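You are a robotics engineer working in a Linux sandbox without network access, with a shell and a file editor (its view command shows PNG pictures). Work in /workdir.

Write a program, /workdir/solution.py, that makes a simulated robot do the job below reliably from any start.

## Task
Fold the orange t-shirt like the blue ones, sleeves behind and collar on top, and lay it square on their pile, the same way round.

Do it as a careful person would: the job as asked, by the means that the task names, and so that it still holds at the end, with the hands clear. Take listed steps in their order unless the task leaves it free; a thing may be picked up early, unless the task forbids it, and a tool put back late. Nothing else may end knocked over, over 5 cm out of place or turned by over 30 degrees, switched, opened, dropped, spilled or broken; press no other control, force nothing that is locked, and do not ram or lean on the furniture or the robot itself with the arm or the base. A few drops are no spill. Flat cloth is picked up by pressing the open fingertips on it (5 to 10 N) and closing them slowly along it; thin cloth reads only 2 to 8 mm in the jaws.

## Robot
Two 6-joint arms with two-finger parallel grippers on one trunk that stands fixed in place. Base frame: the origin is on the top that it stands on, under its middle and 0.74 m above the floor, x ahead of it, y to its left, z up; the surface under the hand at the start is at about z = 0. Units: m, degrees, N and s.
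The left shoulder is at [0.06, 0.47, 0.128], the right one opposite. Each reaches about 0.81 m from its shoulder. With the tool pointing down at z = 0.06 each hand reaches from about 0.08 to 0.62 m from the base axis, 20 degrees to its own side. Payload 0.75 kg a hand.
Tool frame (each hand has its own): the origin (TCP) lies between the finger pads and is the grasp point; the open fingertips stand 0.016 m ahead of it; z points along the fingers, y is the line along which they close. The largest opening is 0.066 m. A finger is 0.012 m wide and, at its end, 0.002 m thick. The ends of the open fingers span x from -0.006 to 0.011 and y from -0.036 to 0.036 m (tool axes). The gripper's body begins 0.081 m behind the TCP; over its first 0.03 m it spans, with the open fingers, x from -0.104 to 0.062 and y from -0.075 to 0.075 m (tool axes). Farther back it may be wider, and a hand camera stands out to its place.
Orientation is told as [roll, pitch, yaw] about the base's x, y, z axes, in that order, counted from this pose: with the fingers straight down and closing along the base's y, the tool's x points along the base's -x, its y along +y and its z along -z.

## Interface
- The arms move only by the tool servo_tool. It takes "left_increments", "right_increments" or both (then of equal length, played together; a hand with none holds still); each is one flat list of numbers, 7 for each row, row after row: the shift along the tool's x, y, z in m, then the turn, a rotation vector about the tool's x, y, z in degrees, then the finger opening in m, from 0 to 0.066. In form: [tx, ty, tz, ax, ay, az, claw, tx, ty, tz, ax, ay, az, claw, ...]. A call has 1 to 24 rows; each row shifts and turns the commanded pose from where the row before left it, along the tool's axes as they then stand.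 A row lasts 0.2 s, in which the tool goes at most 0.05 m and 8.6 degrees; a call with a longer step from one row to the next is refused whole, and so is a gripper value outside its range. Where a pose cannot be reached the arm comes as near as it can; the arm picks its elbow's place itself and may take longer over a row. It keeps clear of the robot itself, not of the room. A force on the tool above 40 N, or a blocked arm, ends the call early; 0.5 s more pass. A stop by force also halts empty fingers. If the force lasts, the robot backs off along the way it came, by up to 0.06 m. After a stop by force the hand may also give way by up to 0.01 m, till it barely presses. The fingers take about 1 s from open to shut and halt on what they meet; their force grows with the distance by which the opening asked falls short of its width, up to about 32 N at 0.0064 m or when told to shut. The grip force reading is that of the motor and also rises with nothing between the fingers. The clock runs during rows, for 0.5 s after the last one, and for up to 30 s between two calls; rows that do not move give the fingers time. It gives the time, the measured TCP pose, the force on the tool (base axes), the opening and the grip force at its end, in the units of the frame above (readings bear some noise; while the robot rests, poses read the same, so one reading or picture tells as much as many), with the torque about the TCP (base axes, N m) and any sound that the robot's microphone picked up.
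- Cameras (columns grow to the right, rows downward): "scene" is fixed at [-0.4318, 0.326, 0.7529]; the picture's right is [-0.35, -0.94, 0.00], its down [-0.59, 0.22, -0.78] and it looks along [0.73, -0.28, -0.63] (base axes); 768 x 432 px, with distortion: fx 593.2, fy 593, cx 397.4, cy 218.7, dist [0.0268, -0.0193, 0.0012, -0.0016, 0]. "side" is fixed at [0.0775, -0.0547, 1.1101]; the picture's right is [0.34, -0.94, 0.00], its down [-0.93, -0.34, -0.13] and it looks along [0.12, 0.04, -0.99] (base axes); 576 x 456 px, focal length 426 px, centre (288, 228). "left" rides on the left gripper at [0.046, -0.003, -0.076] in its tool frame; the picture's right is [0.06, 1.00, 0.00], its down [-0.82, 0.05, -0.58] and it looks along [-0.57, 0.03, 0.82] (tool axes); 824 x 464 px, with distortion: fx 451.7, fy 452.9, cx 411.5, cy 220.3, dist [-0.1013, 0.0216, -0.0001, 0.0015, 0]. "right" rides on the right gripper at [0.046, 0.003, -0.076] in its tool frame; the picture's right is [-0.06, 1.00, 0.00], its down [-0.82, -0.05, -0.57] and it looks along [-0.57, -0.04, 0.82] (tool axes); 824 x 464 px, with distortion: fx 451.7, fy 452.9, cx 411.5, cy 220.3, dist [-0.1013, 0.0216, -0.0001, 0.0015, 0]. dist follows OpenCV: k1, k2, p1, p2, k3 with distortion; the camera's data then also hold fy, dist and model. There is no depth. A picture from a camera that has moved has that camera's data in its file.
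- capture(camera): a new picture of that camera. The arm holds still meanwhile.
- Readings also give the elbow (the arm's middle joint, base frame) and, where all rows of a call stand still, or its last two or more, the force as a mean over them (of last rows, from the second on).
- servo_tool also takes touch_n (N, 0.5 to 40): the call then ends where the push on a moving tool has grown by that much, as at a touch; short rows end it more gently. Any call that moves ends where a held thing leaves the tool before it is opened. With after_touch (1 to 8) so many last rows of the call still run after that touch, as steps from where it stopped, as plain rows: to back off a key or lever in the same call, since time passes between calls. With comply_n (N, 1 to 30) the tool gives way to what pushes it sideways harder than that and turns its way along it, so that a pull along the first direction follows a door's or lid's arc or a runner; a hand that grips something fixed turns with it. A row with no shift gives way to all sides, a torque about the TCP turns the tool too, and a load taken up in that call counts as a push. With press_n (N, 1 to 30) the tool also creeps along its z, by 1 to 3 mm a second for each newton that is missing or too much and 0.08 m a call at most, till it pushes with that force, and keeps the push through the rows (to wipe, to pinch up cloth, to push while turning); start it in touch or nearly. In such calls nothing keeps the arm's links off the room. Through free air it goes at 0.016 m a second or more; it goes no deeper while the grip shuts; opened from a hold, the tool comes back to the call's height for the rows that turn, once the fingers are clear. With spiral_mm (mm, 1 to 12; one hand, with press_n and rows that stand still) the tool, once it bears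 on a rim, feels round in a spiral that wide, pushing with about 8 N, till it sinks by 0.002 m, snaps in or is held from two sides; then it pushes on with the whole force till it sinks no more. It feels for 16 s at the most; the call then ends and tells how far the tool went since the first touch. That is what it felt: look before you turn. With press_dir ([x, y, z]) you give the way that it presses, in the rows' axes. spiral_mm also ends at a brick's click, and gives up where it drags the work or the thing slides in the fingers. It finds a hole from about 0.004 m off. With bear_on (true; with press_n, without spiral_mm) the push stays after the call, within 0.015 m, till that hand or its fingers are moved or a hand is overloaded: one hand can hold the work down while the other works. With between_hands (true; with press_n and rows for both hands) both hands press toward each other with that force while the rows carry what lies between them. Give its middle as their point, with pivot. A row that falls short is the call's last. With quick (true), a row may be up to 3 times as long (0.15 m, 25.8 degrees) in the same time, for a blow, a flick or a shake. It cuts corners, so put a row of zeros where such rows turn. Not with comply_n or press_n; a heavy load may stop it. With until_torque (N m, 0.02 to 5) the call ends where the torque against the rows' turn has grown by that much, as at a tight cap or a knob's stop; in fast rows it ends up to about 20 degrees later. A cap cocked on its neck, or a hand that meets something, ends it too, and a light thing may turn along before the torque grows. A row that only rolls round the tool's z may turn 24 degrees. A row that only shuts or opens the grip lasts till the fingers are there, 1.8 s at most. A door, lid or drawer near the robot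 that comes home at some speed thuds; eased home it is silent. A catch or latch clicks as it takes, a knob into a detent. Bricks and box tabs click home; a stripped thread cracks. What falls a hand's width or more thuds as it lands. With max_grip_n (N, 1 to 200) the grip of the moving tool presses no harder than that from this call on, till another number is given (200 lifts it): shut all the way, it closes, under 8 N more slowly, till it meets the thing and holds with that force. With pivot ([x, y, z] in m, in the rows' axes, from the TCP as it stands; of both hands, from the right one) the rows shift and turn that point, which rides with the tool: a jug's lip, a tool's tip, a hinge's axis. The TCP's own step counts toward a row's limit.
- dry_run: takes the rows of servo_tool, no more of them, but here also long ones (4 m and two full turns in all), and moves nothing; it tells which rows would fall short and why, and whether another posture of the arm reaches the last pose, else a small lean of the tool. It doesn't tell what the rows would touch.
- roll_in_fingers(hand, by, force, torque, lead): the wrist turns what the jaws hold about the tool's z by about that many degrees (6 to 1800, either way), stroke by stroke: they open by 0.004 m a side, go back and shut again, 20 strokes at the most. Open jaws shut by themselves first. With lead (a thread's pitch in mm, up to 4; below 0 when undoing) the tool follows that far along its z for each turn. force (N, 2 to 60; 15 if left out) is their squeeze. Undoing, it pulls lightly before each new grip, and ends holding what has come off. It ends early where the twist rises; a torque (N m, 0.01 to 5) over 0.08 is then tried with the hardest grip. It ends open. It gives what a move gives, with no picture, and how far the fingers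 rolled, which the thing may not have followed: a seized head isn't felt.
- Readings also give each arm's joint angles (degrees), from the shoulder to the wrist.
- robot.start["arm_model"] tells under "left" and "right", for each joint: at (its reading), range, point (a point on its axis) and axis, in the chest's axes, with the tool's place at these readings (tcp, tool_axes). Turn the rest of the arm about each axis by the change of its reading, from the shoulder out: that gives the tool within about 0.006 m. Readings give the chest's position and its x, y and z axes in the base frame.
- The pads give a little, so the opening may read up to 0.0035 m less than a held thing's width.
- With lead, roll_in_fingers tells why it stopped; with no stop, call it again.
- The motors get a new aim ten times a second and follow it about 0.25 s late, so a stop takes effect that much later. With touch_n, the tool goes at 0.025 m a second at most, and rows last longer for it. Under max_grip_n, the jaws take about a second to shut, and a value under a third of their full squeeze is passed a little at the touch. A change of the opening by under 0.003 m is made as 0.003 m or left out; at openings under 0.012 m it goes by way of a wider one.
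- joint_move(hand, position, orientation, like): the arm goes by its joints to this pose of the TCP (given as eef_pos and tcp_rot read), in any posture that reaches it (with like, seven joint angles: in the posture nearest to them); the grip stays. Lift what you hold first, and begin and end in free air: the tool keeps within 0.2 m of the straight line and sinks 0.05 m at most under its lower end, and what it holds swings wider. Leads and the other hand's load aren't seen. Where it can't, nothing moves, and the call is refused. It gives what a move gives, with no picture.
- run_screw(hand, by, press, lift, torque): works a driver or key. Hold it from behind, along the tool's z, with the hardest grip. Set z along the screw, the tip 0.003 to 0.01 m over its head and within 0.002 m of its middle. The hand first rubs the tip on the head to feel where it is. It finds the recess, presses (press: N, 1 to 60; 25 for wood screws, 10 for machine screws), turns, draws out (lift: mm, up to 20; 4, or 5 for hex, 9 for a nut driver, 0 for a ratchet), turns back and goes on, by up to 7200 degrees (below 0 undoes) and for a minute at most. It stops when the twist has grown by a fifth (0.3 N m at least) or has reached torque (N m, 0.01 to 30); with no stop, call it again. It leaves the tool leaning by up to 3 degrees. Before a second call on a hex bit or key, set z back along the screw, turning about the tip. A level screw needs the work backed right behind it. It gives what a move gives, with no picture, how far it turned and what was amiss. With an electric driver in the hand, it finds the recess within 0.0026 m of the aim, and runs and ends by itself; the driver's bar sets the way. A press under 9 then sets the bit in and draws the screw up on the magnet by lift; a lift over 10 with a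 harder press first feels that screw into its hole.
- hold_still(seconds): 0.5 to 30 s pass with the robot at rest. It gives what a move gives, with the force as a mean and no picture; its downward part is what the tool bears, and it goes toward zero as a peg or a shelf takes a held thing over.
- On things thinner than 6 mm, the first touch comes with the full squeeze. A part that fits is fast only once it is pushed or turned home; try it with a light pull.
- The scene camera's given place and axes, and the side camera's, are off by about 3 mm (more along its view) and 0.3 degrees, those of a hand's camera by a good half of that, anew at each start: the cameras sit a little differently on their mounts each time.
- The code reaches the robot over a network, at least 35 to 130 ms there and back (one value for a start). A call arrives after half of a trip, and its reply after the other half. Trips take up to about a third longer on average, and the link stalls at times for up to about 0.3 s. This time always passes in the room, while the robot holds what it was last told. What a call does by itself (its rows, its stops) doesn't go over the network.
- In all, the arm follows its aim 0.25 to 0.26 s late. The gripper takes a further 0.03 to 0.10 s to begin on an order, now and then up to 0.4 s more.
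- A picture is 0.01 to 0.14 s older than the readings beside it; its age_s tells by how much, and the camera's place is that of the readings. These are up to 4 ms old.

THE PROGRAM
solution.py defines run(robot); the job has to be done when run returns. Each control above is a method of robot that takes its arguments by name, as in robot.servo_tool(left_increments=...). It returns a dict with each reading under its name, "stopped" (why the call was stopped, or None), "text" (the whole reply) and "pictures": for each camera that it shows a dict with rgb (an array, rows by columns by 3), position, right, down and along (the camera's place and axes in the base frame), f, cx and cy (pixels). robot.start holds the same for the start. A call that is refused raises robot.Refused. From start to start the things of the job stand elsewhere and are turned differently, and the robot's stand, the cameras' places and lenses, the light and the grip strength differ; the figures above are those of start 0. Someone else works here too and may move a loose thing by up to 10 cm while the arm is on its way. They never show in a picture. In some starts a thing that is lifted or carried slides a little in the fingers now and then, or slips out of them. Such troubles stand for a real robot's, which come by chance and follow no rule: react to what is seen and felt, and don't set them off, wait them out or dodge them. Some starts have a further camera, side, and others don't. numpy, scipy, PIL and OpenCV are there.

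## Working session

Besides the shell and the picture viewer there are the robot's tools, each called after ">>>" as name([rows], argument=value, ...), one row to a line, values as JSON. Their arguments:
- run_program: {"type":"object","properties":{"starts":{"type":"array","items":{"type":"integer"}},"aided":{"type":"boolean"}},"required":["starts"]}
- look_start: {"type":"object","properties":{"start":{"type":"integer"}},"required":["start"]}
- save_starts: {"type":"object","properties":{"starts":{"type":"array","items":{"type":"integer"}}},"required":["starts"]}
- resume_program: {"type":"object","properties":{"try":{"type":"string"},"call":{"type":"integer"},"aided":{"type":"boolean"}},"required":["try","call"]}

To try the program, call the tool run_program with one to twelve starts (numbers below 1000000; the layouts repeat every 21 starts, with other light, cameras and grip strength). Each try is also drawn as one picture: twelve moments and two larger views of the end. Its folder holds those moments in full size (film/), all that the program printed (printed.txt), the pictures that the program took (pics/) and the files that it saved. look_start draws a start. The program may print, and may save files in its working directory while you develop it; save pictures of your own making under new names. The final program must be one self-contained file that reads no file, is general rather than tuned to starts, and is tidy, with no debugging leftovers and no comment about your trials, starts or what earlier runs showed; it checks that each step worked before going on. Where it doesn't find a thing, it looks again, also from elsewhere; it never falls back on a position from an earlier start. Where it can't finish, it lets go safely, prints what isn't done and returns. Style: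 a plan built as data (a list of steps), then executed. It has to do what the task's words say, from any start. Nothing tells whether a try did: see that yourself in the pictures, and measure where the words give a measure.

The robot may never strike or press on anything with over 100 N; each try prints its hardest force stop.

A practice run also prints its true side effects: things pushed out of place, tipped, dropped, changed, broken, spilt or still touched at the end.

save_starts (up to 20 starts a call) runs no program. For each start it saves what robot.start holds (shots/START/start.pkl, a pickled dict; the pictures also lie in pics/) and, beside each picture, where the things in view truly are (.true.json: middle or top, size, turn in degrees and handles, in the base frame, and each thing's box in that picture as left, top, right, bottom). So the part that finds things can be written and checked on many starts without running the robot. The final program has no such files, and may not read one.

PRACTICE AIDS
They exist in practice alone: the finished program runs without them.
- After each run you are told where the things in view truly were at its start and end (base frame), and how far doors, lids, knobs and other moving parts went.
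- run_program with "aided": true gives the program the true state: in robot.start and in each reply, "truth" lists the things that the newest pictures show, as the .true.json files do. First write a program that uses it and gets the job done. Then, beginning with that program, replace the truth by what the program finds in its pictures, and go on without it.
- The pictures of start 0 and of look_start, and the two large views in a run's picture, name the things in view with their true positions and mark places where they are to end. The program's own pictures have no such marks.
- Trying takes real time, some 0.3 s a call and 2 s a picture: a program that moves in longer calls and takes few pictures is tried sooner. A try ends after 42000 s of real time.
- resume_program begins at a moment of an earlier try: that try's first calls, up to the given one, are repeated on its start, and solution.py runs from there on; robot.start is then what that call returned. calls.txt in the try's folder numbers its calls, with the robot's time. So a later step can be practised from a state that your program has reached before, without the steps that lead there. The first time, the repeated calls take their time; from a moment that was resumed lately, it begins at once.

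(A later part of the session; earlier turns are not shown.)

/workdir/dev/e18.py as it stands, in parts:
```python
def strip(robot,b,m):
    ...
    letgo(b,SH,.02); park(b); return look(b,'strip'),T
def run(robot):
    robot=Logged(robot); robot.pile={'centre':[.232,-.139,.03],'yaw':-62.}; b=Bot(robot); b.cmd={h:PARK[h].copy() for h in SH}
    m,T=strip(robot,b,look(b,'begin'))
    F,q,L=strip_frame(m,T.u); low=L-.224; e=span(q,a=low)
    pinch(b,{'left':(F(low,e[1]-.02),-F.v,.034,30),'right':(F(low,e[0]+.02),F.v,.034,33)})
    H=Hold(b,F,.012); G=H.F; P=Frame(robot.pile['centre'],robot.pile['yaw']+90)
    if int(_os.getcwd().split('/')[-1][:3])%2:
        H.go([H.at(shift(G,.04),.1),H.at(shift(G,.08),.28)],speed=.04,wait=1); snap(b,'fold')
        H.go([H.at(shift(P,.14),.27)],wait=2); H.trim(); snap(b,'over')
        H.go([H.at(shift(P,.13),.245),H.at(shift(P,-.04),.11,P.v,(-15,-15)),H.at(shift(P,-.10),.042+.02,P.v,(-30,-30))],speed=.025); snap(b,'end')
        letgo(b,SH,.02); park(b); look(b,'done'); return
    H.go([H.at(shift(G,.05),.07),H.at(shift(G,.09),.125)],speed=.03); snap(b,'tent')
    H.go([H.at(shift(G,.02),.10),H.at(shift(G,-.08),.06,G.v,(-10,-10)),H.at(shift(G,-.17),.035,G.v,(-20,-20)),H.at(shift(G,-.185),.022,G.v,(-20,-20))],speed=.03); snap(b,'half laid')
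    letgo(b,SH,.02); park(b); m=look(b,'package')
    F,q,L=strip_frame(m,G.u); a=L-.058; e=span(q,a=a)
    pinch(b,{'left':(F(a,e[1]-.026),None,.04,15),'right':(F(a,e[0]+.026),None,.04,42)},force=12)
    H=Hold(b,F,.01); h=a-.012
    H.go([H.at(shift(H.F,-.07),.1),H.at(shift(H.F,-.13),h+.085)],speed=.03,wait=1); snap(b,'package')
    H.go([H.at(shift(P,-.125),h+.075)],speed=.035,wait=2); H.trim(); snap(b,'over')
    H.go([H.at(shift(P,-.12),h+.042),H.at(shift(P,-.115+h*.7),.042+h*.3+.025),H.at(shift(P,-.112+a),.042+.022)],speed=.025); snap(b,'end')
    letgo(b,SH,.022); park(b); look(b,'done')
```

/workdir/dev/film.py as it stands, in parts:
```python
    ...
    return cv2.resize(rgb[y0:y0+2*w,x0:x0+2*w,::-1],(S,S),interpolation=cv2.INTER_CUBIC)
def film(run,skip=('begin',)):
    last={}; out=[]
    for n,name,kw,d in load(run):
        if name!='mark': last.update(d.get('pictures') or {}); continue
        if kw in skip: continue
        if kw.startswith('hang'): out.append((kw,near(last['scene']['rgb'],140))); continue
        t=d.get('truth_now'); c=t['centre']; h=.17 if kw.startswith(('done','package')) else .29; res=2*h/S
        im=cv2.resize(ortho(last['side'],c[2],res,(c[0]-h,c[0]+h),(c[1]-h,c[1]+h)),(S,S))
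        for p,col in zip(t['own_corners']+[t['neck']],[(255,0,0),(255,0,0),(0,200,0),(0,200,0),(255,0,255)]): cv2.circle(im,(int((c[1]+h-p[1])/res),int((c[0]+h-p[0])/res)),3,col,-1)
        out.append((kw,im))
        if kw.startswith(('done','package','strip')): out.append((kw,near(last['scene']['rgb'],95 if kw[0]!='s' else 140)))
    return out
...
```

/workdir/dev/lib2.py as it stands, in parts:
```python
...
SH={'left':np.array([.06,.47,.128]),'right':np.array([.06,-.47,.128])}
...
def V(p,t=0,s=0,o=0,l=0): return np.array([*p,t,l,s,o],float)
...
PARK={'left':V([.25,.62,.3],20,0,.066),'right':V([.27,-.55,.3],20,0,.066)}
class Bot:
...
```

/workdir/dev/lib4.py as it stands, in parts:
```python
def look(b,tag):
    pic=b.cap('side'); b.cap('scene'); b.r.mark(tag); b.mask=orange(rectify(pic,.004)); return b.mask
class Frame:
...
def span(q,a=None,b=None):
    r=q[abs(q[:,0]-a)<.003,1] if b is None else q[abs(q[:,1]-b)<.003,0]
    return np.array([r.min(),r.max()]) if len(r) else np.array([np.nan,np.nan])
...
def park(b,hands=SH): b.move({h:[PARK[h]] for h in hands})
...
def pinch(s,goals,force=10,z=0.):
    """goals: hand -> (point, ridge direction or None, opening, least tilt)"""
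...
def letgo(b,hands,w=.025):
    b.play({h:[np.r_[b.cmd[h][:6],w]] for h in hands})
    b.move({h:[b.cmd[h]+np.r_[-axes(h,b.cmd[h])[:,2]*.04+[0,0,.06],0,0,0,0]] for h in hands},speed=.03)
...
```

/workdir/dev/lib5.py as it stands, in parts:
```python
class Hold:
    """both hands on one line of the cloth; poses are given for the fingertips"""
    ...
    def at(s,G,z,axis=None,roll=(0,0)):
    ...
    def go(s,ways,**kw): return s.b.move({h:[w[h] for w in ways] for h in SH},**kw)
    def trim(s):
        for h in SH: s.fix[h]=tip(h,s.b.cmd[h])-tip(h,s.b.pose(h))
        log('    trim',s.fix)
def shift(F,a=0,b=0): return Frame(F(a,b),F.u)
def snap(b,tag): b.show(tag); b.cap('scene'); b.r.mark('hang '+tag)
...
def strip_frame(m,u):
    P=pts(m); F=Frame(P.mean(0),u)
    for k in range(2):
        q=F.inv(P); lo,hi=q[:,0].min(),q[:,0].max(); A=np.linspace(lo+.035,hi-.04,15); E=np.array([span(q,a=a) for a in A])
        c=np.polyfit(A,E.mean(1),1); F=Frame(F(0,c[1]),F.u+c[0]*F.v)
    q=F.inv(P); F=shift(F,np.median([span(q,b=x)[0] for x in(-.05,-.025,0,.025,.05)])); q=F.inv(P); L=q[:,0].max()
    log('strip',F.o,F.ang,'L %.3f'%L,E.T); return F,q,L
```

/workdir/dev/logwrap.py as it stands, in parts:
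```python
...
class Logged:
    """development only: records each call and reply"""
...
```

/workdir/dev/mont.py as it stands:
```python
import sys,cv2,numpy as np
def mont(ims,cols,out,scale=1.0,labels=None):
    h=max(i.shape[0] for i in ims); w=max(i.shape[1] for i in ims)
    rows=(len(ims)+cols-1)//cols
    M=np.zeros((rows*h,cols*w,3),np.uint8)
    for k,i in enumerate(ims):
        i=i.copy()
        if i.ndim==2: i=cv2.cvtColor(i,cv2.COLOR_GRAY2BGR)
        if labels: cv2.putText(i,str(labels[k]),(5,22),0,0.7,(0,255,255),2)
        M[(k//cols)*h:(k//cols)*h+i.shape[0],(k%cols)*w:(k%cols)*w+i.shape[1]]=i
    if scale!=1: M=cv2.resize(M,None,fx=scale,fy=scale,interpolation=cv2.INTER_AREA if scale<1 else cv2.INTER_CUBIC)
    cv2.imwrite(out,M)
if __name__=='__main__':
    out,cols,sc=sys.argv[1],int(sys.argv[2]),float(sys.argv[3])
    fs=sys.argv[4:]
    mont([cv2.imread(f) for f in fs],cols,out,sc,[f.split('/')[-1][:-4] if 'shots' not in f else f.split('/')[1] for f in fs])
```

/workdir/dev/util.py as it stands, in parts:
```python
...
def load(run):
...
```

```bash
cd /workdir; python3 dev/film.py view/a.png 5 runs/018_start7 runs/019_start7; for r in 018 019; do cut -c1-190 runs/${r}_start7/log.txt | grep -vE "aim|offset|lifted|landed|^    (side|edge|laid|over|end|package|tent|half|fold)"; done
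```

```text
#2 t=138.3 real=2 begin hem [[0.185, 0.273, 0.007], [0.199, -0.011, 0.008]] slv [[0.499, -0.128, 0.009], [0.489, 0.362, 0.005]] neck [0.562, 0.116, 0.002] open 0.82
frame [0.191 0.129] -0.0806702210148518 width [[-0.143 -0.143 -0.153 -0.159 -0.161 -0.163]
 [ 0.143  0.143  0.145  0.147  0.147  0.201]] len [0.361 0.375 0.363 0.367 0.349]
    shut t=149.7 left [0.533 0.017 0.021] [23. 20. 39.] err mm [ 3.8 -0.5  8.8] F [6.5, -8.5, 8.5] op 0.0028 33.2
    shut t=149.7 right [0.21  0.047 0.022] [  1.  -1. -73.] err mm [6.2 2.6 5.2] F [1.7, 3.8, 7.7] op 0.0019 33.4
D 0.3272147856557626
    trim {'left': array([-0.001,  0.008,  0.019]), 'right': array([-0.004, -0.006,  0.019])}
#22 t=166.9 real=213 strip hem [[0.174, 0.144, 0.006], [0.152, 0.125, 0.002]] slv [[0.473, 0.232, 0.017], [0.483, 0.142, 0.001]] neck [0.563, 0.194, 0.002] open 0.51
strip [0.138 0.158] 4.876961327734232 L 0.446 [[-0.088 -0.088 -0.09  -0.089 -0.089 -0.089 -0.087 -0.087 -0.085 -0.086 -0.088 -0.086 -0.084 -0.084 -0.084]
 [ 0.081  0.083  0.086  0.088  0.09   0.092  0.092  0.092  0.091  0.091  0.089  0.089  0.085  0.081  0.076]]
    shut t=176.5 left [0.357 0.246 0.02 ] [ 23. -21. -44.] err mm [ 8.4 -1.6 12.5] F [-0.4, 1.8, 15.0] op 0.0034 33.4
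    shut t=176.5 right [0.365 0.117 0.026] [29. 17. 28.] err mm [6.5 0.  7. ] F [-1.6, -2.3, 7.7] op 0.0022 33.4
    short right 0.002
    short right 0.001
#34 t=179.1 real=289 hang tent hem [[0.317, 0.184, 0.002], [0.295, 0.165, 0.002]] slv [[0.474, 0.245, 0.027], [0.458, 0.154, 0.001]] neck [0.555, 0.198, 0.002] open 0.32
#36 t=182.3 real=325 hang half laid hem [[0.202, 0.175, 0.001], [0.179, 0.155, 0.002]] slv [[0.279, 0.228, 0.031], [0.287, 0.139, 0.002]] neck [0.368, 0.198, 0.002] open 0.25
#41 t=190.0 real=356 package hem [[0.202, 0.175, 0.001], [0.177, 0.156, 0.002]] slv [[0.282, 0.229, 0.027], [0.287, 0.14, 0.001]] neck [0.37, 0.199, 0.002] open 0.26
strip [0.16  0.176] 3.652181780008184 L 0.219 [[-0.101 -0.101 -0.1   -0.097 -0.093 -0.092 -0.091 -0.089 -0.088 -0.087 -0.085 -0.084 -0.085 -0.083 -0.084]
 [ 0.094  0.095  0.097  0.1    0.103  0.103  0.088  0.087  0.086  0.086  0.085  0.085  0.084  0.081  0.081]]
    shut t=203.0 left [0.326 0.226 0.023] [17.  0. -1.] err mm [ 5.9 -3.7 10.1] F [-4.6, 1.5, 12.8] op 0.0037 33.0
    shut t=203.0 right [0.32  0.146 0.032] [45. -0.  1.] err mm [ 7.4  8.8 25.9] F [-0.8, 0.2, 14.1] op 0.0047 32.6
#54 t=206.5 real=501 hang package hem [[0.186, 0.18, 0.002], [0.158, 0.164, 0.002]] slv [[0.203, 0.171, 0.069], [0.208, 0.296, 0.079]] neck [0.24, 0.193, 0.213] open 0.15
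    trim {'left': array([-0.003, -0.002,  0.012]), 'right': array([-0.001, -0.   ,  0.002])}
#56 t=210.2 real=536 hang over hem [[0.128, -0.003, 0.003], [0.119, -0.043, 0.002]] slv [[0.136, -0.163, 0.118], [0.095, -0.108, 0.055]] neck [0.164, -0.171, 0.2] open 0.24
#58 t=213.0 real=570 hang end hem [[0.128, -0.002, 0.002], [0.119, -0.043, 0.002]] slv [[0.174, -0.158, 0.057], [0.105, -0.091, 0.05]] neck [0.306, -0.098, 0.045] open 0.29
#63 t=219.8 real=635 done hem [[0.127, -0.002, 0.002], [0.119, -0.043, 0.002]] slv [[0.173, -0.159, 0.057], [0.105, -0.091, 0.049]] neck [0.306, -0.097, 0.047] open 0.3
#2 t=138.3 real=2 begin hem [[0.185, 0.273, 0.007], [0.199, -0.011, 0.008]] slv [[0.499, -0.128, 0.009], [0.489, 0.362, 0.005]] neck [0.562, 0.116, 0.002] open 0.82
frame [0.191 0.129] -0.0806702210148518 width [[-0.143 -0.143 -0.153 -0.159 -0.161 -0.163]
 [ 0.143  0.143  0.145  0.147  0.147  0.201]] len [0.361 0.375 0.363 0.367 0.349]
    shut t=152.6 left [0.534 0.017 0.021] [23. 20. 38.] err mm [ 3.8 -2.1 10.1] F [7.5, -9.6, 9.0] op 0.0037 10.6
    shut t=152.6 right [0.209 0.047 0.022] [  1.  -1. -73.] err mm [6.1 2.3 5.5] F [1.5, 4.2, 9.4] op 0.0019 33.3
D 0.3283487013034925
    trim {'left': array([-0.   ,  0.009,  0.021]), 'right': array([-0.003, -0.006,  0.019])}
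#21 t=169.2 real=198 strip hem [[0.175, 0.132, 0.006], [0.153, 0.125, 0.002]] slv [[0.475, 0.228, 0.016], [0.479, 0.146, 0.004]] neck [0.557, 0.202, 0.002] open 0.49
strip [0.136 0.156] 5.203772629687186 L 0.439 [[-0.085 -0.086 -0.086 -0.087 -0.085 -0.083 -0.084 -0.084 -0.084 -0.083 -0.083 -0.084 -0.082 -0.08  -0.085]
 [ 0.077  0.081  0.085  0.086  0.088  0.09   0.089  0.091  0.09   0.088  0.086  0.085  0.081  0.079  0.072]]
    shut t=183.4 left [0.348 0.243 0.021] [ 23. -21. -43.] err mm [ 7.4 -1.6 12. ] F [-1.6, 1.5, 13.3] op 0.0043 6.3
    shut t=183.4 right [0.356 0.12  0.026] [29. 16. 28.] err mm [4.  0.6 6.8] F [1.2, -0.2, 8.7] op 0.004 9.9
    short right 0.002
#33 t=187.1 real=420 hang fold hem [[0.368, 0.302, 0.056], [0.397, 0.167, 0.042]] slv [[0.414, 0.195, 0.094], [0.407, 0.287, 0.088]] neck [0.456, 0.216, 0.027] open 0.15
    trim {'left': array([ 0.002, -0.002,  0.007]), 'right': array([-0.002, -0.003,  0.011])}
#35 t=189.5 real=454 hang over hem [[0.272, 0.036, 0.042], [0.386, -0.148, 0.053]] slv [[0.37, -0.093, 0.098], [0.311, 0.024, 0.074]] neck [0.415, -0.056, 0.032] open 0.18
  !! #36 servo_tool: left hand out of reach, approached as far as the arm can: row 13 (row 13: the arm would meet the robot's body; short by 0.012 m and 2.0 degrees)
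#37 t=192.8 real=504 hang end hem [[0.273, -0.007, 0.002], [0.357, -0.17, 0.036]] slv [[0.307, -0.135, 0.053], [0.277, -0.003, 0.038]] neck [0.369, -0.09, 0.041] open 0.35
#42 t=201.3 real=558 done hem [[0.273, -0.007, 0.002], [0.357, -0.17, 0.036]] slv [[0.307, -0.135, 0.052], [0.277, -0.004, 0.037]] neck [0.37, -0.089, 0.038] open 0.36
```

View /workdir/view/a.png

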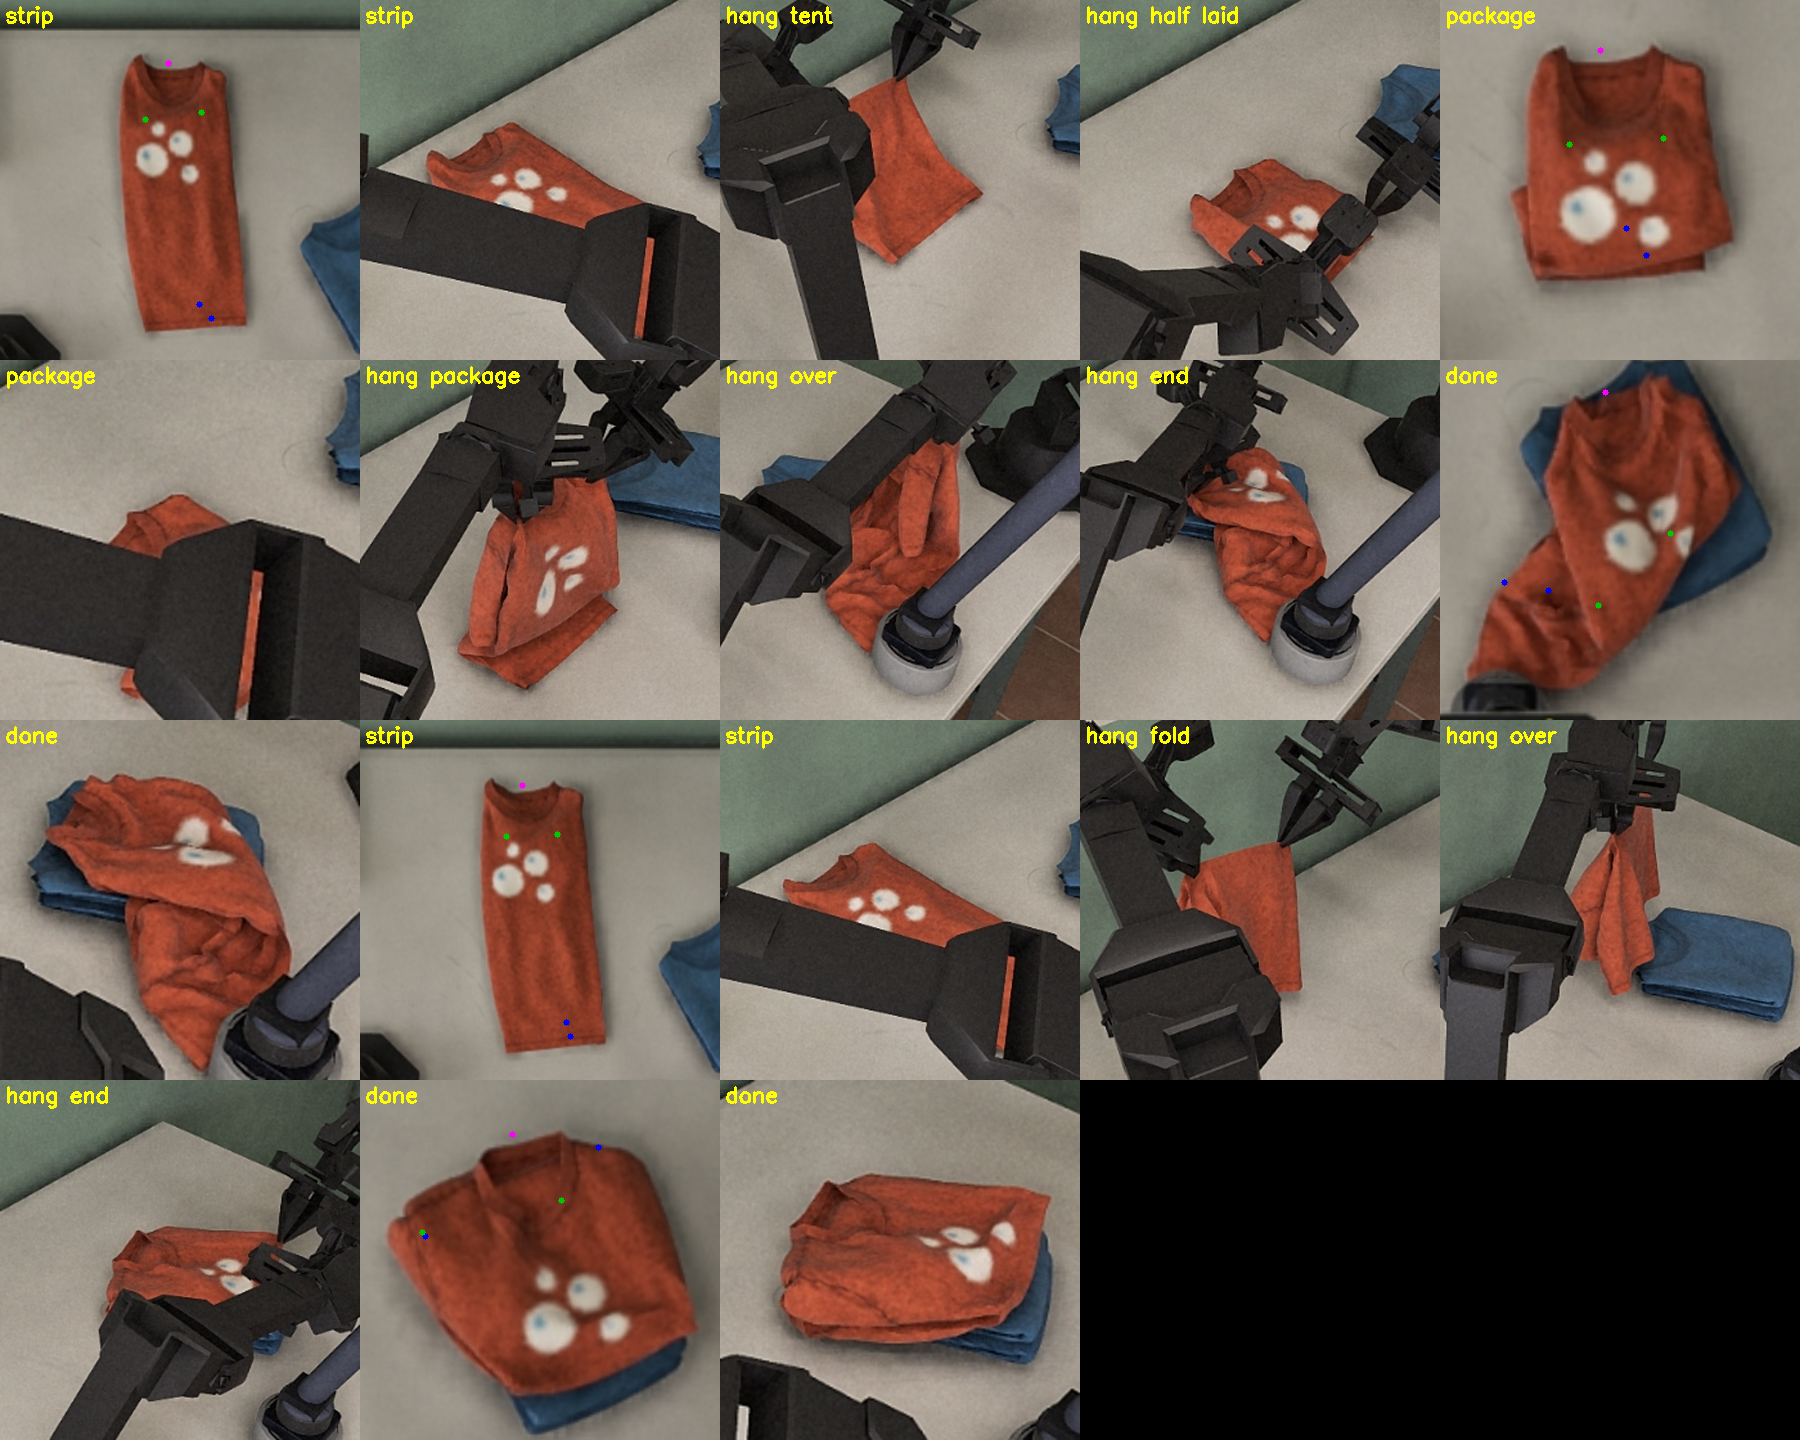

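```bash
cd /workdir
python3 - <<'E'
import sys; sys.path.insert(0,'dev')
from util import *
for r in ('015','017','018','019'):
    for n,name,kw,d in load(f'runs/{r}_start7'):
        if name=='mark' and kw in('half','done','strip','package'): 
            t=d['truth_now']; print(r,kw,{k:v for k,v in t.items() if k not in('own_corners','name','neck','box')})
L=load('runs/018_start7'); last={}; ims=[]
for n,name,kw,d in L:
    if name=='capture' and 41<n<50 and kw['camera'] in('left','right') and len(ims)<2: ims.append(d['pictures'][kw['camera']]['rgb'][...,::-1])
L=load('runs/017_start7')
for n,name,kw,d in L:
    if name=='capture': last.update(d['pictures'])
rgb=last['scene']['rgb']; f=rgb.astype(float); m=(f[...,0]-f[...,1])/(f.sum(-1)+30)>.17; ys,xs=np.nonzero(m); cx,cy=int(np.median(xs)),int(np.median(ys))
ims.append(cv2.resize(rgb[cy-58:cy+58,cx-103:cx+103,::-1],(824,464),interpolation=cv2.INTER_CUBIC))
L=load('runs/018_start7')
for n,name,kw,d in L:
    if name=='capture': last.update(d['pictures'])
    if name=='mark' and kw=='hang half laid': break
rgb=last['scene']['rgb']; f=rgb.astype(float); m=(f[...,0]-f[...,1])/(f.sum(-1)+30)>.17; ys,xs=np.nonzero(m); cx,cy=int(np.median(xs)),int(np.median(ys))
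ims.append(cv2.resize(rgb[cy-58:cy+58,cx-103:cx+103,::-1],(824,464),interpolation=cv2.INTER_CUBIC))
mont(ims,2,'view/a.png',1,['']*4)
E
python3 - <<'E'
import json,glob
for s in range(21):
    T={}
    for f in glob.glob(f'/workdir/shots/{s}/pics/*.true.json'):
        for o in json.load(open(f))['things']: T[o['name']]=o
    if s==0: print(T)
E
```

```text
015 half {'centre': [0.315, 0.15, 0.009], 'corners': [[0.393, -0.021, 0.018], [0.529, 0.045, 0.006], [0.181, 0.295, 0.009], [0.132, 0.179, 0.013]], 'top_z': 0.033, 'lies_open': 0.48}
015 done {'centre': [0.219, -0.162, 0.062], 'corners': [[0.15, -0.264, 0.072], [0.352, -0.152, 0.049], [0.252, -0.041, 0.058], [0.135, -0.115, 0.051]], 'top_z': 0.099, 'lies_open': 0.25}
017 half {'centre': [0.3, 0.154, 0.007], 'corners': [[0.349, -0.024, 0.021], [0.494, 0.021, 0.005], [0.27, 0.332, 0.006], [0.12, 0.297, 0.008]], 'top_z': 0.029, 'lies_open': 0.53}
017 done {'centre': [0.213, -0.154, 0.057], 'corners': [[0.16, -0.264, 0.081], [0.341, -0.176, 0.051], [0.278, -0.023, 0.046], [0.105, -0.147, 0.058]], 'top_z': 0.098, 'lies_open': 0.24}
018 strip {'centre': [0.375, 0.176, 0.011], 'corners': [[0.145, 0.067, 0.006], [0.55, 0.105, 0.001], [0.562, 0.25, 0.026], [0.135, 0.229, 0.002]], 'top_z': 0.035, 'lies_open': 0.51}
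018 package {'centre': [0.248, 0.181, 0.018], 'corners': [[0.197, 0.072, 0.006], [0.363, 0.104, 0.001], [0.363, 0.253, 0.021], [0.159, 0.26, 0.002]], 'top_z': 0.049, 'lies_open': 0.26}
018 done {'centre': [0.167, -0.111, 0.049], 'corners': [[0.231, -0.224, 0.054], [0.308, -0.071, 0.048], [0.046, 0.031, 0.002], [0.039, -0.083, 0.038]], 'top_z': 0.089, 'lies_open': 0.3}
019 strip {'centre': [0.373, 0.174, 0.011], 'corners': [[0.145, 0.067, 0.006], [0.55, 0.106, 0.005], [0.561, 0.257, 0.02], [0.13, 0.227, 0.006]], 'top_z': 0.033, 'lies_open': 0.49}
019 done {'centre': [0.251, -0.115, 0.053], 'corners': [[0.184, -0.264, 0.074], [0.361, -0.214, 0.029], [0.287, 0.025, 0.055], [0.128, -0.091, 0.06]], 'top_z': 0.087, 'lies_open': 0.36}
{'orange t-shirt': {'name': 'orange t-shirt', 'centre': [0.158, 0.187, 0.028], 'corners': [[0.187, 0.079, 0.012], [0.265, 0.153, 0.001], [0.125, 0.298, 0.023], [0.06, 0.198, 0.007]], 'top_z': 0.071, 'own_corners': [[0.125, 0.147, 0.002], [0.131, 0.208, 0.002], [0.089, 0.219, 0.01], [0.189, 0.125, 0.001]], 'lies_open': 0.2, 'neck': [0.211, 0.22, 0.016], 'box': [44, -35, 138, 12]}, 'folded blue t-shirt': {'name': 'folded blue t-shirt', 'centre': [0.258, -0.214, 0.01], 'size': [0.189, 0.229, 0.021], 'yaw': -109.0, 'tilt': 0, 'foot_top_z': [-0.002, 0.022]}, 'shallow washing basket': {'name': 'shallow washing basket', 'centre': [0.48, 0.65, 0.03], 'size': [0.27, 0.22, 0.06], 'yaw': -90.0, 'tilt': 0, 'foot_top_z': [0.0, 0.06], 'box': [537, 111, 858, 343]}}
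```

View /workdir/view/a.png

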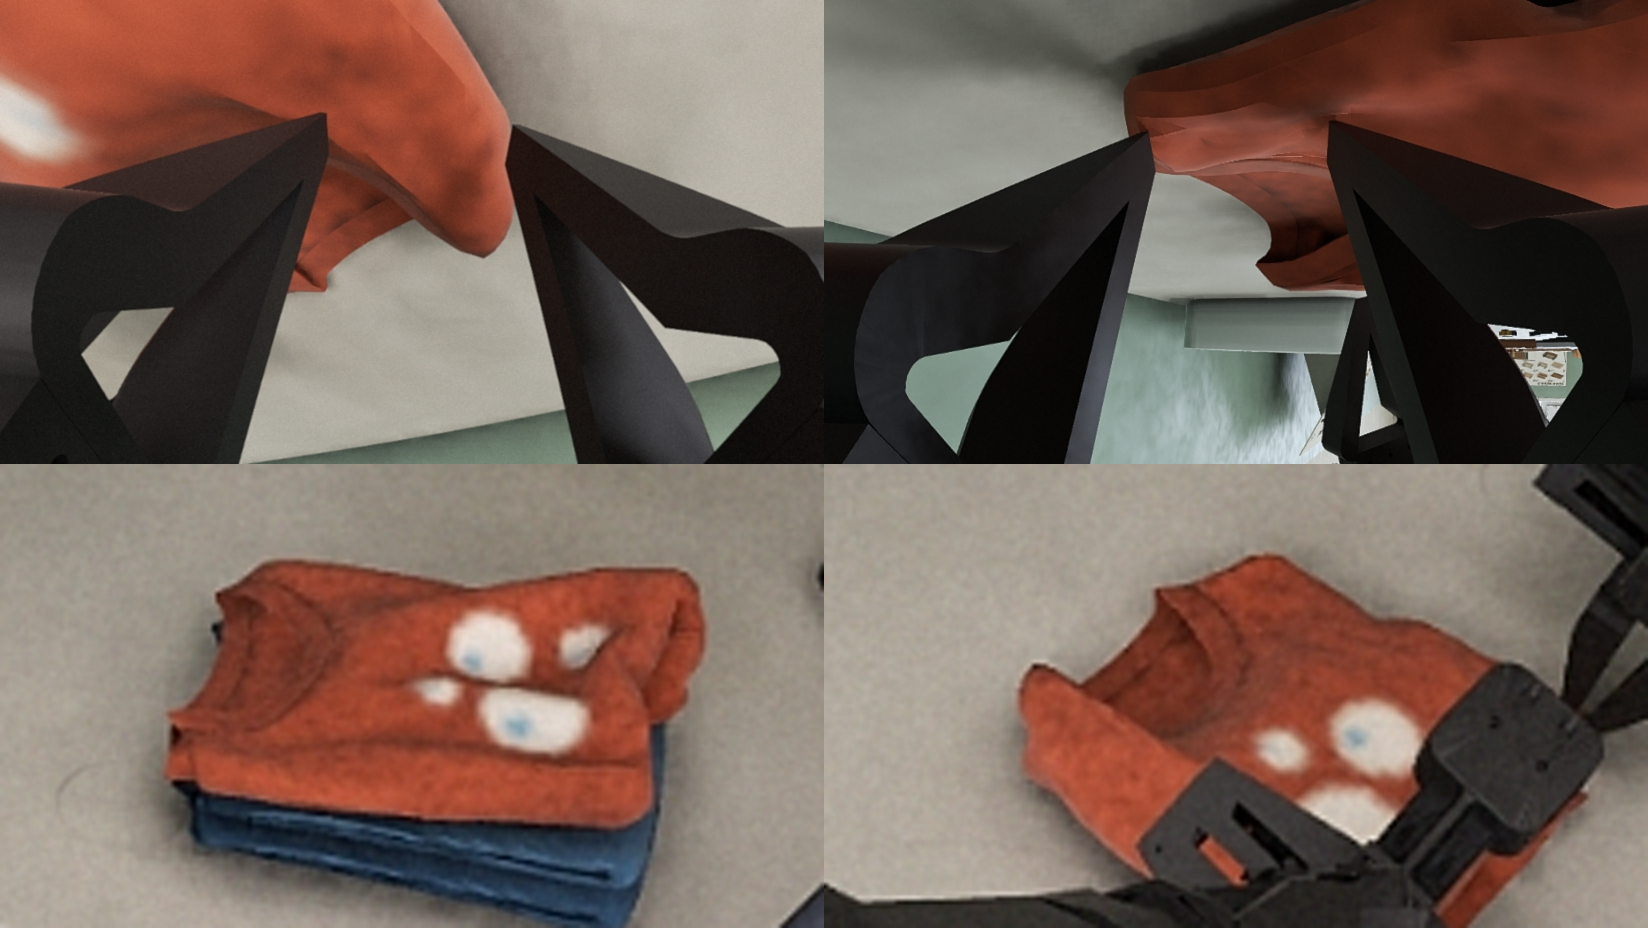

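```bash
cd /workdir && python3 - <<'E'
s=open('dev/e18.py').read()
head=s[:s.index('def run')]
open('dev/e20.py','w').write(head+'''
def run(robot):
    robot=Logged(robot); robot.pile={'centre':[.232,-.139,.03],'yaw':-62.}; b=Bot(robot); b.cmd={h:PARK[h].copy() for h in SH}
    PARK['left']=V([.1,.68,.25],10,0,.066)
    m,T=strip(robot,b,look(b,'begin'))
    F,q,L=strip_frame(m,T.u); low=L-.232; e=span(q,a=low)
    pinch(b,{'left':(F(low,e[1]-.02),-F.v,.034,30),'right':(F(low,e[0]+.02),F.v,.034,33)})
    H=Hold(b,F,.012); G=H.F; P=Frame(robot.pile['centre'],robot.pile['yaw']+90)
    if int(_os.getcwd().split('/')[-1][:3])%2:
        H.go([H.at(shift(G,.05),.07),H.at(shift(G,.1),.125)],speed=.03)
        H.go([H.at(shift(G,.05),.10),H.at(shift(G,-.0),.055,G.v,(-10,-10)),H.at(shift(G,-.03),.025,G.v,(-20,-20))],speed=.03)
        letgo(b,SH,.02); park(b); m=look(b,'package')
        F,q,L=strip_frame(m,G.u); a=.026; e=span(q,a=a)
        pinch(b,{'left':(F(a,e[1]-.026),-F.v,.04,30),'right':(F(a,e[0]+.026),F.v,.04,33)},force=12)
        H=Hold(b,F,.012); G=H.F; h=.16
        H.go([H.at(shift(G,.03),.08),H.at(shift(G,.085),h+.01)],speed=.03,wait=1); H.trim(); snap(b,'semi')
        H.go([H.at(Frame(P(.2,.14),20),h),H.at(shift(P,.15,-.01),h)],speed=.03); snap(b,'beyond')
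        H.go([H.at(shift(P,.09),h+.015),H.at(shift(P,.02),h+.02)],speed=.025); snap(b,'climb')
        H.go([H.at(shift(P,-.05),.12),H.at(shift(P,-.098),.042+.028)],speed=.025); snap(b,'end')
        letgo(b,SH,.02); park(b); look(b,'done'); return
    H.go([H.at(shift(G,.03),.09),H.at(shift(G,.06),.15)],speed=.03); H.trim()
    H.go([H.at(shift(G,.06),.185)],speed=.03); snap(b,'tent')
    H.go([H.at(shift(G,-.01),.17),H.at(shift(G,-.07),.125),H.at(shift(G,-.115),.065,G.v,(-10,-10)),H.at(shift(G,-.14),.022,G.v,(-20,-20))],speed=.03); snap(b,'half laid')
    letgo(b,SH,.02); park(b); m=look(b,'package')
    F,q,L=strip_frame(m,G.u); a=L-.065; e=span(q,a=a)
    pinch(b,{'left':(F(a,e[1]-.02),None,.04,15),'right':(F(a,e[0]+.02),None,.04,42)},force=12)
    H=Hold(b,F,.022); h=a-.012
    H.go([H.at(shift(H.F,-.07),.1),H.at(shift(H.F,-.13),h+.085)],speed=.03,wait=1); snap(b,'package')
    H.go([H.at(shift(P,-.125),h+.075)],speed=.035,wait=2); H.trim(); snap(b,'over')
    H.go([H.at(shift(P,-.12),h+.042),H.at(shift(P,-.115+h*.7),.042+h*.3+.025),H.at(shift(P,-.112+a),.042+.022)],speed=.025); snap(b,'end')
    letgo(b,SH,.022); park(b); look(b,'done')
''')
E
cat dev/logwrap.py dev/lib2.py dev/lib4.py dev/lib5.py dev/e20.py > solution.py && python3 dev/fake.py runs/007_start7 81 998 && python3 dev/fake.py runs/007_start7 81 999; for k in 998 999; do tail -n1 /tmp/${k}_start0/log.txt | cut -c1-100; done
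```

```text
#59 t=209.6 real=1 done hem [[0.185, 0.273, 0.007], [0.199, -0.011, 0.008]] slv [[0.499, -0.128, 0.0
  !! #56 servo_tool: Traceback (most recent call last):
  File "/workdir/dev/fake.py", line 26, in <module>
    D="/tmp/%s_start0"%(sys.argv[3] if len(sys.argv)>3 else "999"); os.makedirs(D,exist_ok=True); f=Fake('/workdir/'+sys.argv[1],int(sys.argv[2])); os.chdir(D); sys.path.insert(0,'/workdir'); import solution; solution.run(f)
                                                                                                                                                                                                                 ~~~~~~~~~~~~^^^
  File "/workdir/solution.py", line 353, in run
    letgo(b,SH,.02); park(b); look(b,'done'); return
                     ~~~~^^^
  File "/workdir/solution.py", line 174, in park
    def park(b,hands=SH): b.move({h:[PARK[h]] for h in hands})
                          ~~~~~~^^^^^^^^^^^^^^^^^^^^^^^^^^^^^^
  File "/workdir/solution.py", line 121, in move
    return s.play({h:list(v)+[v[-1]]*wait for h,v in t.items()},**kw)
           ~~~~~~^^^^^^^^^^^^^^^^^^^^^^^^^^^^^^^^^^^^^^^^^^^^^^^^^^^^
  File "/workdir/solution.py", line 100, in play
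    s.last=s.r.servo_tool(**{h+'_increments':rows[h][k:k+24].ravel().tolist() for h in rows},**kw)
           ~~~~~~~~~~~~~~^^^^^^^^^^^^^^^^^^^^^^^^^^^^^^^^^^^^^^^^^^^^^^^^^^^^^^^^^^^^^^^^^^^^^^^^^
  File "/workdir/solution.py", line 26, in g
    try: rep=f(**kw)
             ~^^^^^^
  File "/workdir/dev/fake.py", line 21, in servo_tool
    assert np.isfinite(rows).all() and np.linalg.norm(rows[:,:3],axis=1).max()<=.05*k and np.linalg.norm(rows[:,3:6],axis=1).max()<=8.6*k,rows
           ^^^^^^^^^^^^^^^^^^^^^^^^^^^^^^^^^^^^^^^^^^^^^^^^^^^^^^^^^^^^^^^^^^^^^^^^^^^^^^^^^^^^^^^^^^^^^^^^^^^^^^^^^^^^^^^^^^^^^^^^^^^^^^
AssertionError: [[ 0.016  0.012 -0.012  0.095  0.656  0.764  0.021]
 [ 0.032  0.024 -0.024  0.197  1.31   1.471  0.024]
 [ 0.034  0.023 -0.023  0.2    1.307  1.375  0.027]
 [ 0.034  0.022 -0.022  0.19   1.289  1.235  0.03 ]
 [ 0.034  0.02  -0.021  0.162  1.257  1.041  0.033]
 [ 0.034  0.019 -0.02   0.114  1.233  0.791  0.036]
 [ 0.035  0.018 -0.019  0.03   1.221  0.439  0.038]
 [ 0.035  0.018 -0.018 -0.12   1.223 -0.118  0.041]
 [ 0.035  0.018 -0.017 -0.41   1.251 -1.129  0.044]
 [ 0.035  0.019 -0.016 -1.055  1.331 -3.335  0.047]
 [ 0.028  0.017 -0.012 -2.032  1.222 -6.763  0.049]
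 [ 0.013  0.011 -0.006 -2.031  0.757 -6.959  0.05 ]
 [ 0.009  0.01  -0.004 -2.569  0.72  -8.963  0.051]
 [ 0.004  0.005 -0.002 -1.656  0.396 -5.855  0.051]
 [ 0.003  0.006 -0.001 -2.013  0.44  -7.18   0.051]
 [ 0.002  0.006 -0.001 -2.409  0.489 -8.674  0.052]
 [ 0.001  0.006 -0.001 -2.582  0.498 -9.392  0.052]
 [ 0.     0.005 -0.    -2.196  0.412 -8.062  0.053]
 [-0.     0.005 -0.    -2.228  0.414 -8.252  0.053]
 [-0.001  0.005 -0.    -2.155  0.403 -8.062  0.053]
 [-0.002  0.005  0.    -1.995  0.381 -7.539  0.053]
 [-0.003  0.005  0.    -2.004  0.398 -7.665  0.054]
 [-0.005  0.007  0.001 -2.421  0.517 -9.421  0.054]
 [-0.006  0.006  0.001 -1.828  0.44  -7.285  0.055]]
```

>>> resume_program(try="007_start7", call=81, aided=true)

```text
start 7: the program ran to its end; ended at 243 s after 65 calls; force stops 0; side effects: none; picture: runs/020_start7/film.png
truly, at the start (base frame, m): orange t-shirt middle [0.158, 0.177, 0.028], its own corners (two of the hem, then the upper outer ends) [[0.121, 0.141, 0.002], [0.133, 0.201, 0.002], [0.092, 0.215, 0.01], [0.183, 0.112, 0.001]], the middle of its top edge [0.214, 0.205, 0.015], 20% lying open; shallow washing basket middle [0.48, 0.65, 0.03], turned -90.0 degrees; folded blue t-shirt middle [0.24, -0.138, 0.031], turned -64.0 degrees; folded blue t-shirt middle [0.237, -0.138, 0.01], turned -66.0 degrees
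truly, at the end (base frame, m): orange t-shirt middle [0.199, -0.107, 0.045], its own corners (two of the hem, then the upper outer ends) [[0.165, 0.019, 0.003], [0.231, -0.014, 0.028], [0.247, -0.201, 0.045], [0.165, -0.085, 0.065]], the middle of its top edge [0.318, -0.098, 0.043], 36% lying open; shallow washing basket middle [0.48, 0.65, 0.03], turned -90.0 degrees
```

>>> resume_program(try="007_start7", call=81, aided=true)

```text
start 7: the program crashed; ended at 228 s after 62 calls; force stops 0; side effects: none; picture: runs/021_start7/film.png
truly, at the start (base frame, m): orange t-shirt middle [0.158, 0.177, 0.028], its own corners (two of the hem, then the upper outer ends) [[0.121, 0.141, 0.002], [0.133, 0.201, 0.002], [0.092, 0.215, 0.01], [0.183, 0.112, 0.001]], the middle of its top edge [0.214, 0.205, 0.015], 20% lying open; shallow washing basket middle [0.48, 0.65, 0.03], turned -90.0 degrees; folded blue t-shirt middle [0.24, -0.138, 0.031], turned -64.0 degrees; folded blue t-shirt middle [0.237, -0.138, 0.01], turned -66.0 degrees
truly, at the end (base frame, m): orange t-shirt middle [0.328, -0.066, 0.029], its own corners (two of the hem, then the upper outer ends) [[0.228, -0.105, 0.043], [0.177, -0.197, 0.043], [0.395, -0.013, 0.007], [0.416, -0.066, 0.001]], the middle of its top edge [0.486, 0.025, 0.002], 49% lying open; folded blue t-shirt middle [0.224, -0.146, 0.031], turned -56.0 degrees; folded blue t-shirt middle [0.227, -0.146, 0.01], turned -63.0 degrees
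Traceback (most recent call last):
  File "solution.py", line 353, in run
    letgo(b,SH,.02); park(b); look(b,'done'); return
                     ~~~~^^^
  File "solution.py", line 174, in park
    def park(b,hands=SH): b.move({h:[PARK[h]] for h in hands})
                          ~~~~~~^^^^^^^^^^^^^^^^^^^^^^^^^^^^^^
  File "solution.py", line 121, in move
    return s.play({h:list(v)+[v[-1]]*wait for h,v in t.items()},**kw)
           ~~~~~~^^^^^^^^^^^^^^^^^^^^^^^^^^^^^^^^^^^^^^^^^^^^^^^^^^^^
  File "solution.py", line 100, in play
    s.last=s.r.servo_tool(**{h+'_increments':rows[h][k:k+24].ravel().tolist() for h in rows},**kw)
           ~~~~~~~~~~~~~~^^^^^^^^^^^^^^^^^^^^^^^^^^^^^^^^^^^^^^^^^^^^^^^^^^^^^^^^^^^^^^^^^^^^^^^^^
  File "solution.py", line 26, in g
    try: rep=f(**kw)
             ~^^^^^^
Refused: row 15 steps farther than a row can; nothing moved
```

```bash
cd /workdir; sed -i "s/skip=('begin',)/skip=('begin','strip')/" dev/film.py; python3 dev/film.py view/a.png 5 runs/020_start7 runs/021_start7; for r in 020 021; do cut -c1-170 runs/${r}_start7/log.txt | grep -E "^#|!!|^strip" | cut -d' ' -f1,4-; done
```

```text
#2 begin hem [[0.185, 0.273, 0.007], [0.199, -0.011, 0.008]] slv [[0.499, -0.128, 0.009], [0.489, 0.362, 0.005]] neck [0.562, 0.116, 0.002] open 0.82
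#21 strip hem [[0.171, 0.153, 0.005], [0.155, 0.125, 0.002]] slv [[0.479, 0.232, 0.016], [0.477, 0.121, 0.008]] neck [0.557, 0.201, 0.002] open 0.5
strip 4.173693972228724 L 0.438 [[-0.092 -0.092 -0.091 -0.089 -0.089 -0.087 -0.087 -0.085 -0.085 -0.083 -0.083 -0.085 -0.085 -0.082 -0.086]
#35 hang tent hem [[0.367, 0.216, 0.002], [0.35, 0.163, 0.002]] slv [[0.395, 0.163, 0.002], [0.405, 0.185, 0.005]] neck [0.508, 0.225, 0.002] open 0.23
#37 hang half laid hem [[0.342, 0.216, 0.001], [0.339, 0.162, 0.002]] slv [[0.366, 0.15, 0.003], [0.356, 0.179, 0.003]] neck [0.428, 0.217, 0.007] open 0
#43 package hem [[0.342, 0.216, 0.002], [0.339, 0.162, 0.002]] slv [[0.366, 0.151, 0.003], [0.356, 0.18, 0.003]] neck [0.427, 0.218, 0.005] open 0.33
strip 6.870079093042681 L 0.249 [[-0.094 -0.097 -0.1   -0.102 -0.105 -0.107 -0.108 -0.111 -0.113 -0.112 -0.113 -0.111 -0.108 -0.107 -0.105]
#56 hang package hem [[0.343, 0.225, 0.002], [0.333, 0.165, 0.003]] slv [[0.271, 0.118, 0.117], [0.271, 0.275, 0.149]] neck [0.297, 0.196, 0.227] open 0.
#58 hang over hem [[0.168, 0.013, 0.004], [0.23, -0.014, 0.026]] slv [[0.196, -0.22, 0.158], [0.116, -0.112, 0.127]] neck [0.176, -0.169, 0.223] open 0.3
#60 hang end hem [[0.165, 0.018, 0.003], [0.231, -0.014, 0.029]] slv [[0.248, -0.201, 0.045], [0.167, -0.085, 0.065]] neck [0.318, -0.098, 0.043] open 0.
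#65 done hem [[0.165, 0.019, 0.003], [0.231, -0.014, 0.028]] slv [[0.247, -0.201, 0.045], [0.165, -0.085, 0.065]] neck [0.318, -0.098, 0.043] open 0.36
#2 begin hem [[0.185, 0.273, 0.007], [0.199, -0.011, 0.008]] slv [[0.499, -0.128, 0.009], [0.489, 0.362, 0.005]] neck [0.562, 0.116, 0.002] open 0.82
#21 strip hem [[0.176, 0.134, 0.004], [0.154, 0.126, 0.002]] slv [[0.486, 0.206, 0.012], [0.49, 0.132, 0.001]] neck [0.571, 0.205, 0.002] open 0.52
strip 6.256229525642074 L 0.443 [[-0.085 -0.086 -0.086 -0.087 -0.088 -0.091 -0.091 -0.092 -0.091 -0.092 -0.091 -0.092 -0.091 -0.087 -0.088]
#39 package hem [[0.313, 0.169, 0.002], [0.286, 0.159, 0.002]] slv [[0.442, 0.204, 0.007], [0.438, 0.143, 0.001]] neck [0.535, 0.208, 0.002] open 0.33
strip 6.2421527021446845 L 0.268 [[-0.075 -0.088 -0.104 -0.103 -0.099 -0.1   -0.102 -0.101 -0.099 -0.096 -0.094 -0.093 -0.093 -0.086 -0.086]
#53 hang semi hem [[0.351, 0.188, 0.113], [0.351, 0.156, 0.129]] slv [[0.438, 0.201, 0.008], [0.432, 0.142, 0.001]] neck [0.529, 0.201, 0.002] open 0.25
#55 hang beyond hem [[0.324, -0.061, 0.072], [0.365, -0.127, 0.127]] slv [[0.424, 0.123, 0.007], [0.464, 0.079, 0.001]] neck [0.492, 0.19, 0.002] open 0.
#57 hang climb hem [[0.279, -0.086, 0.09], [0.264, -0.167, 0.146]] slv [[0.417, 0.033, 0.007], [0.445, -0.019, 0.001]] neck [0.5, 0.082, 0.002] open 0.39
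#59 hang end hem [[0.225, -0.105, 0.044], [0.178, -0.207, 0.049]] slv [[0.395, -0.013, 0.006], [0.416, -0.066, 0.001]] neck [0.486, 0.025, 0.002] open 0.
```

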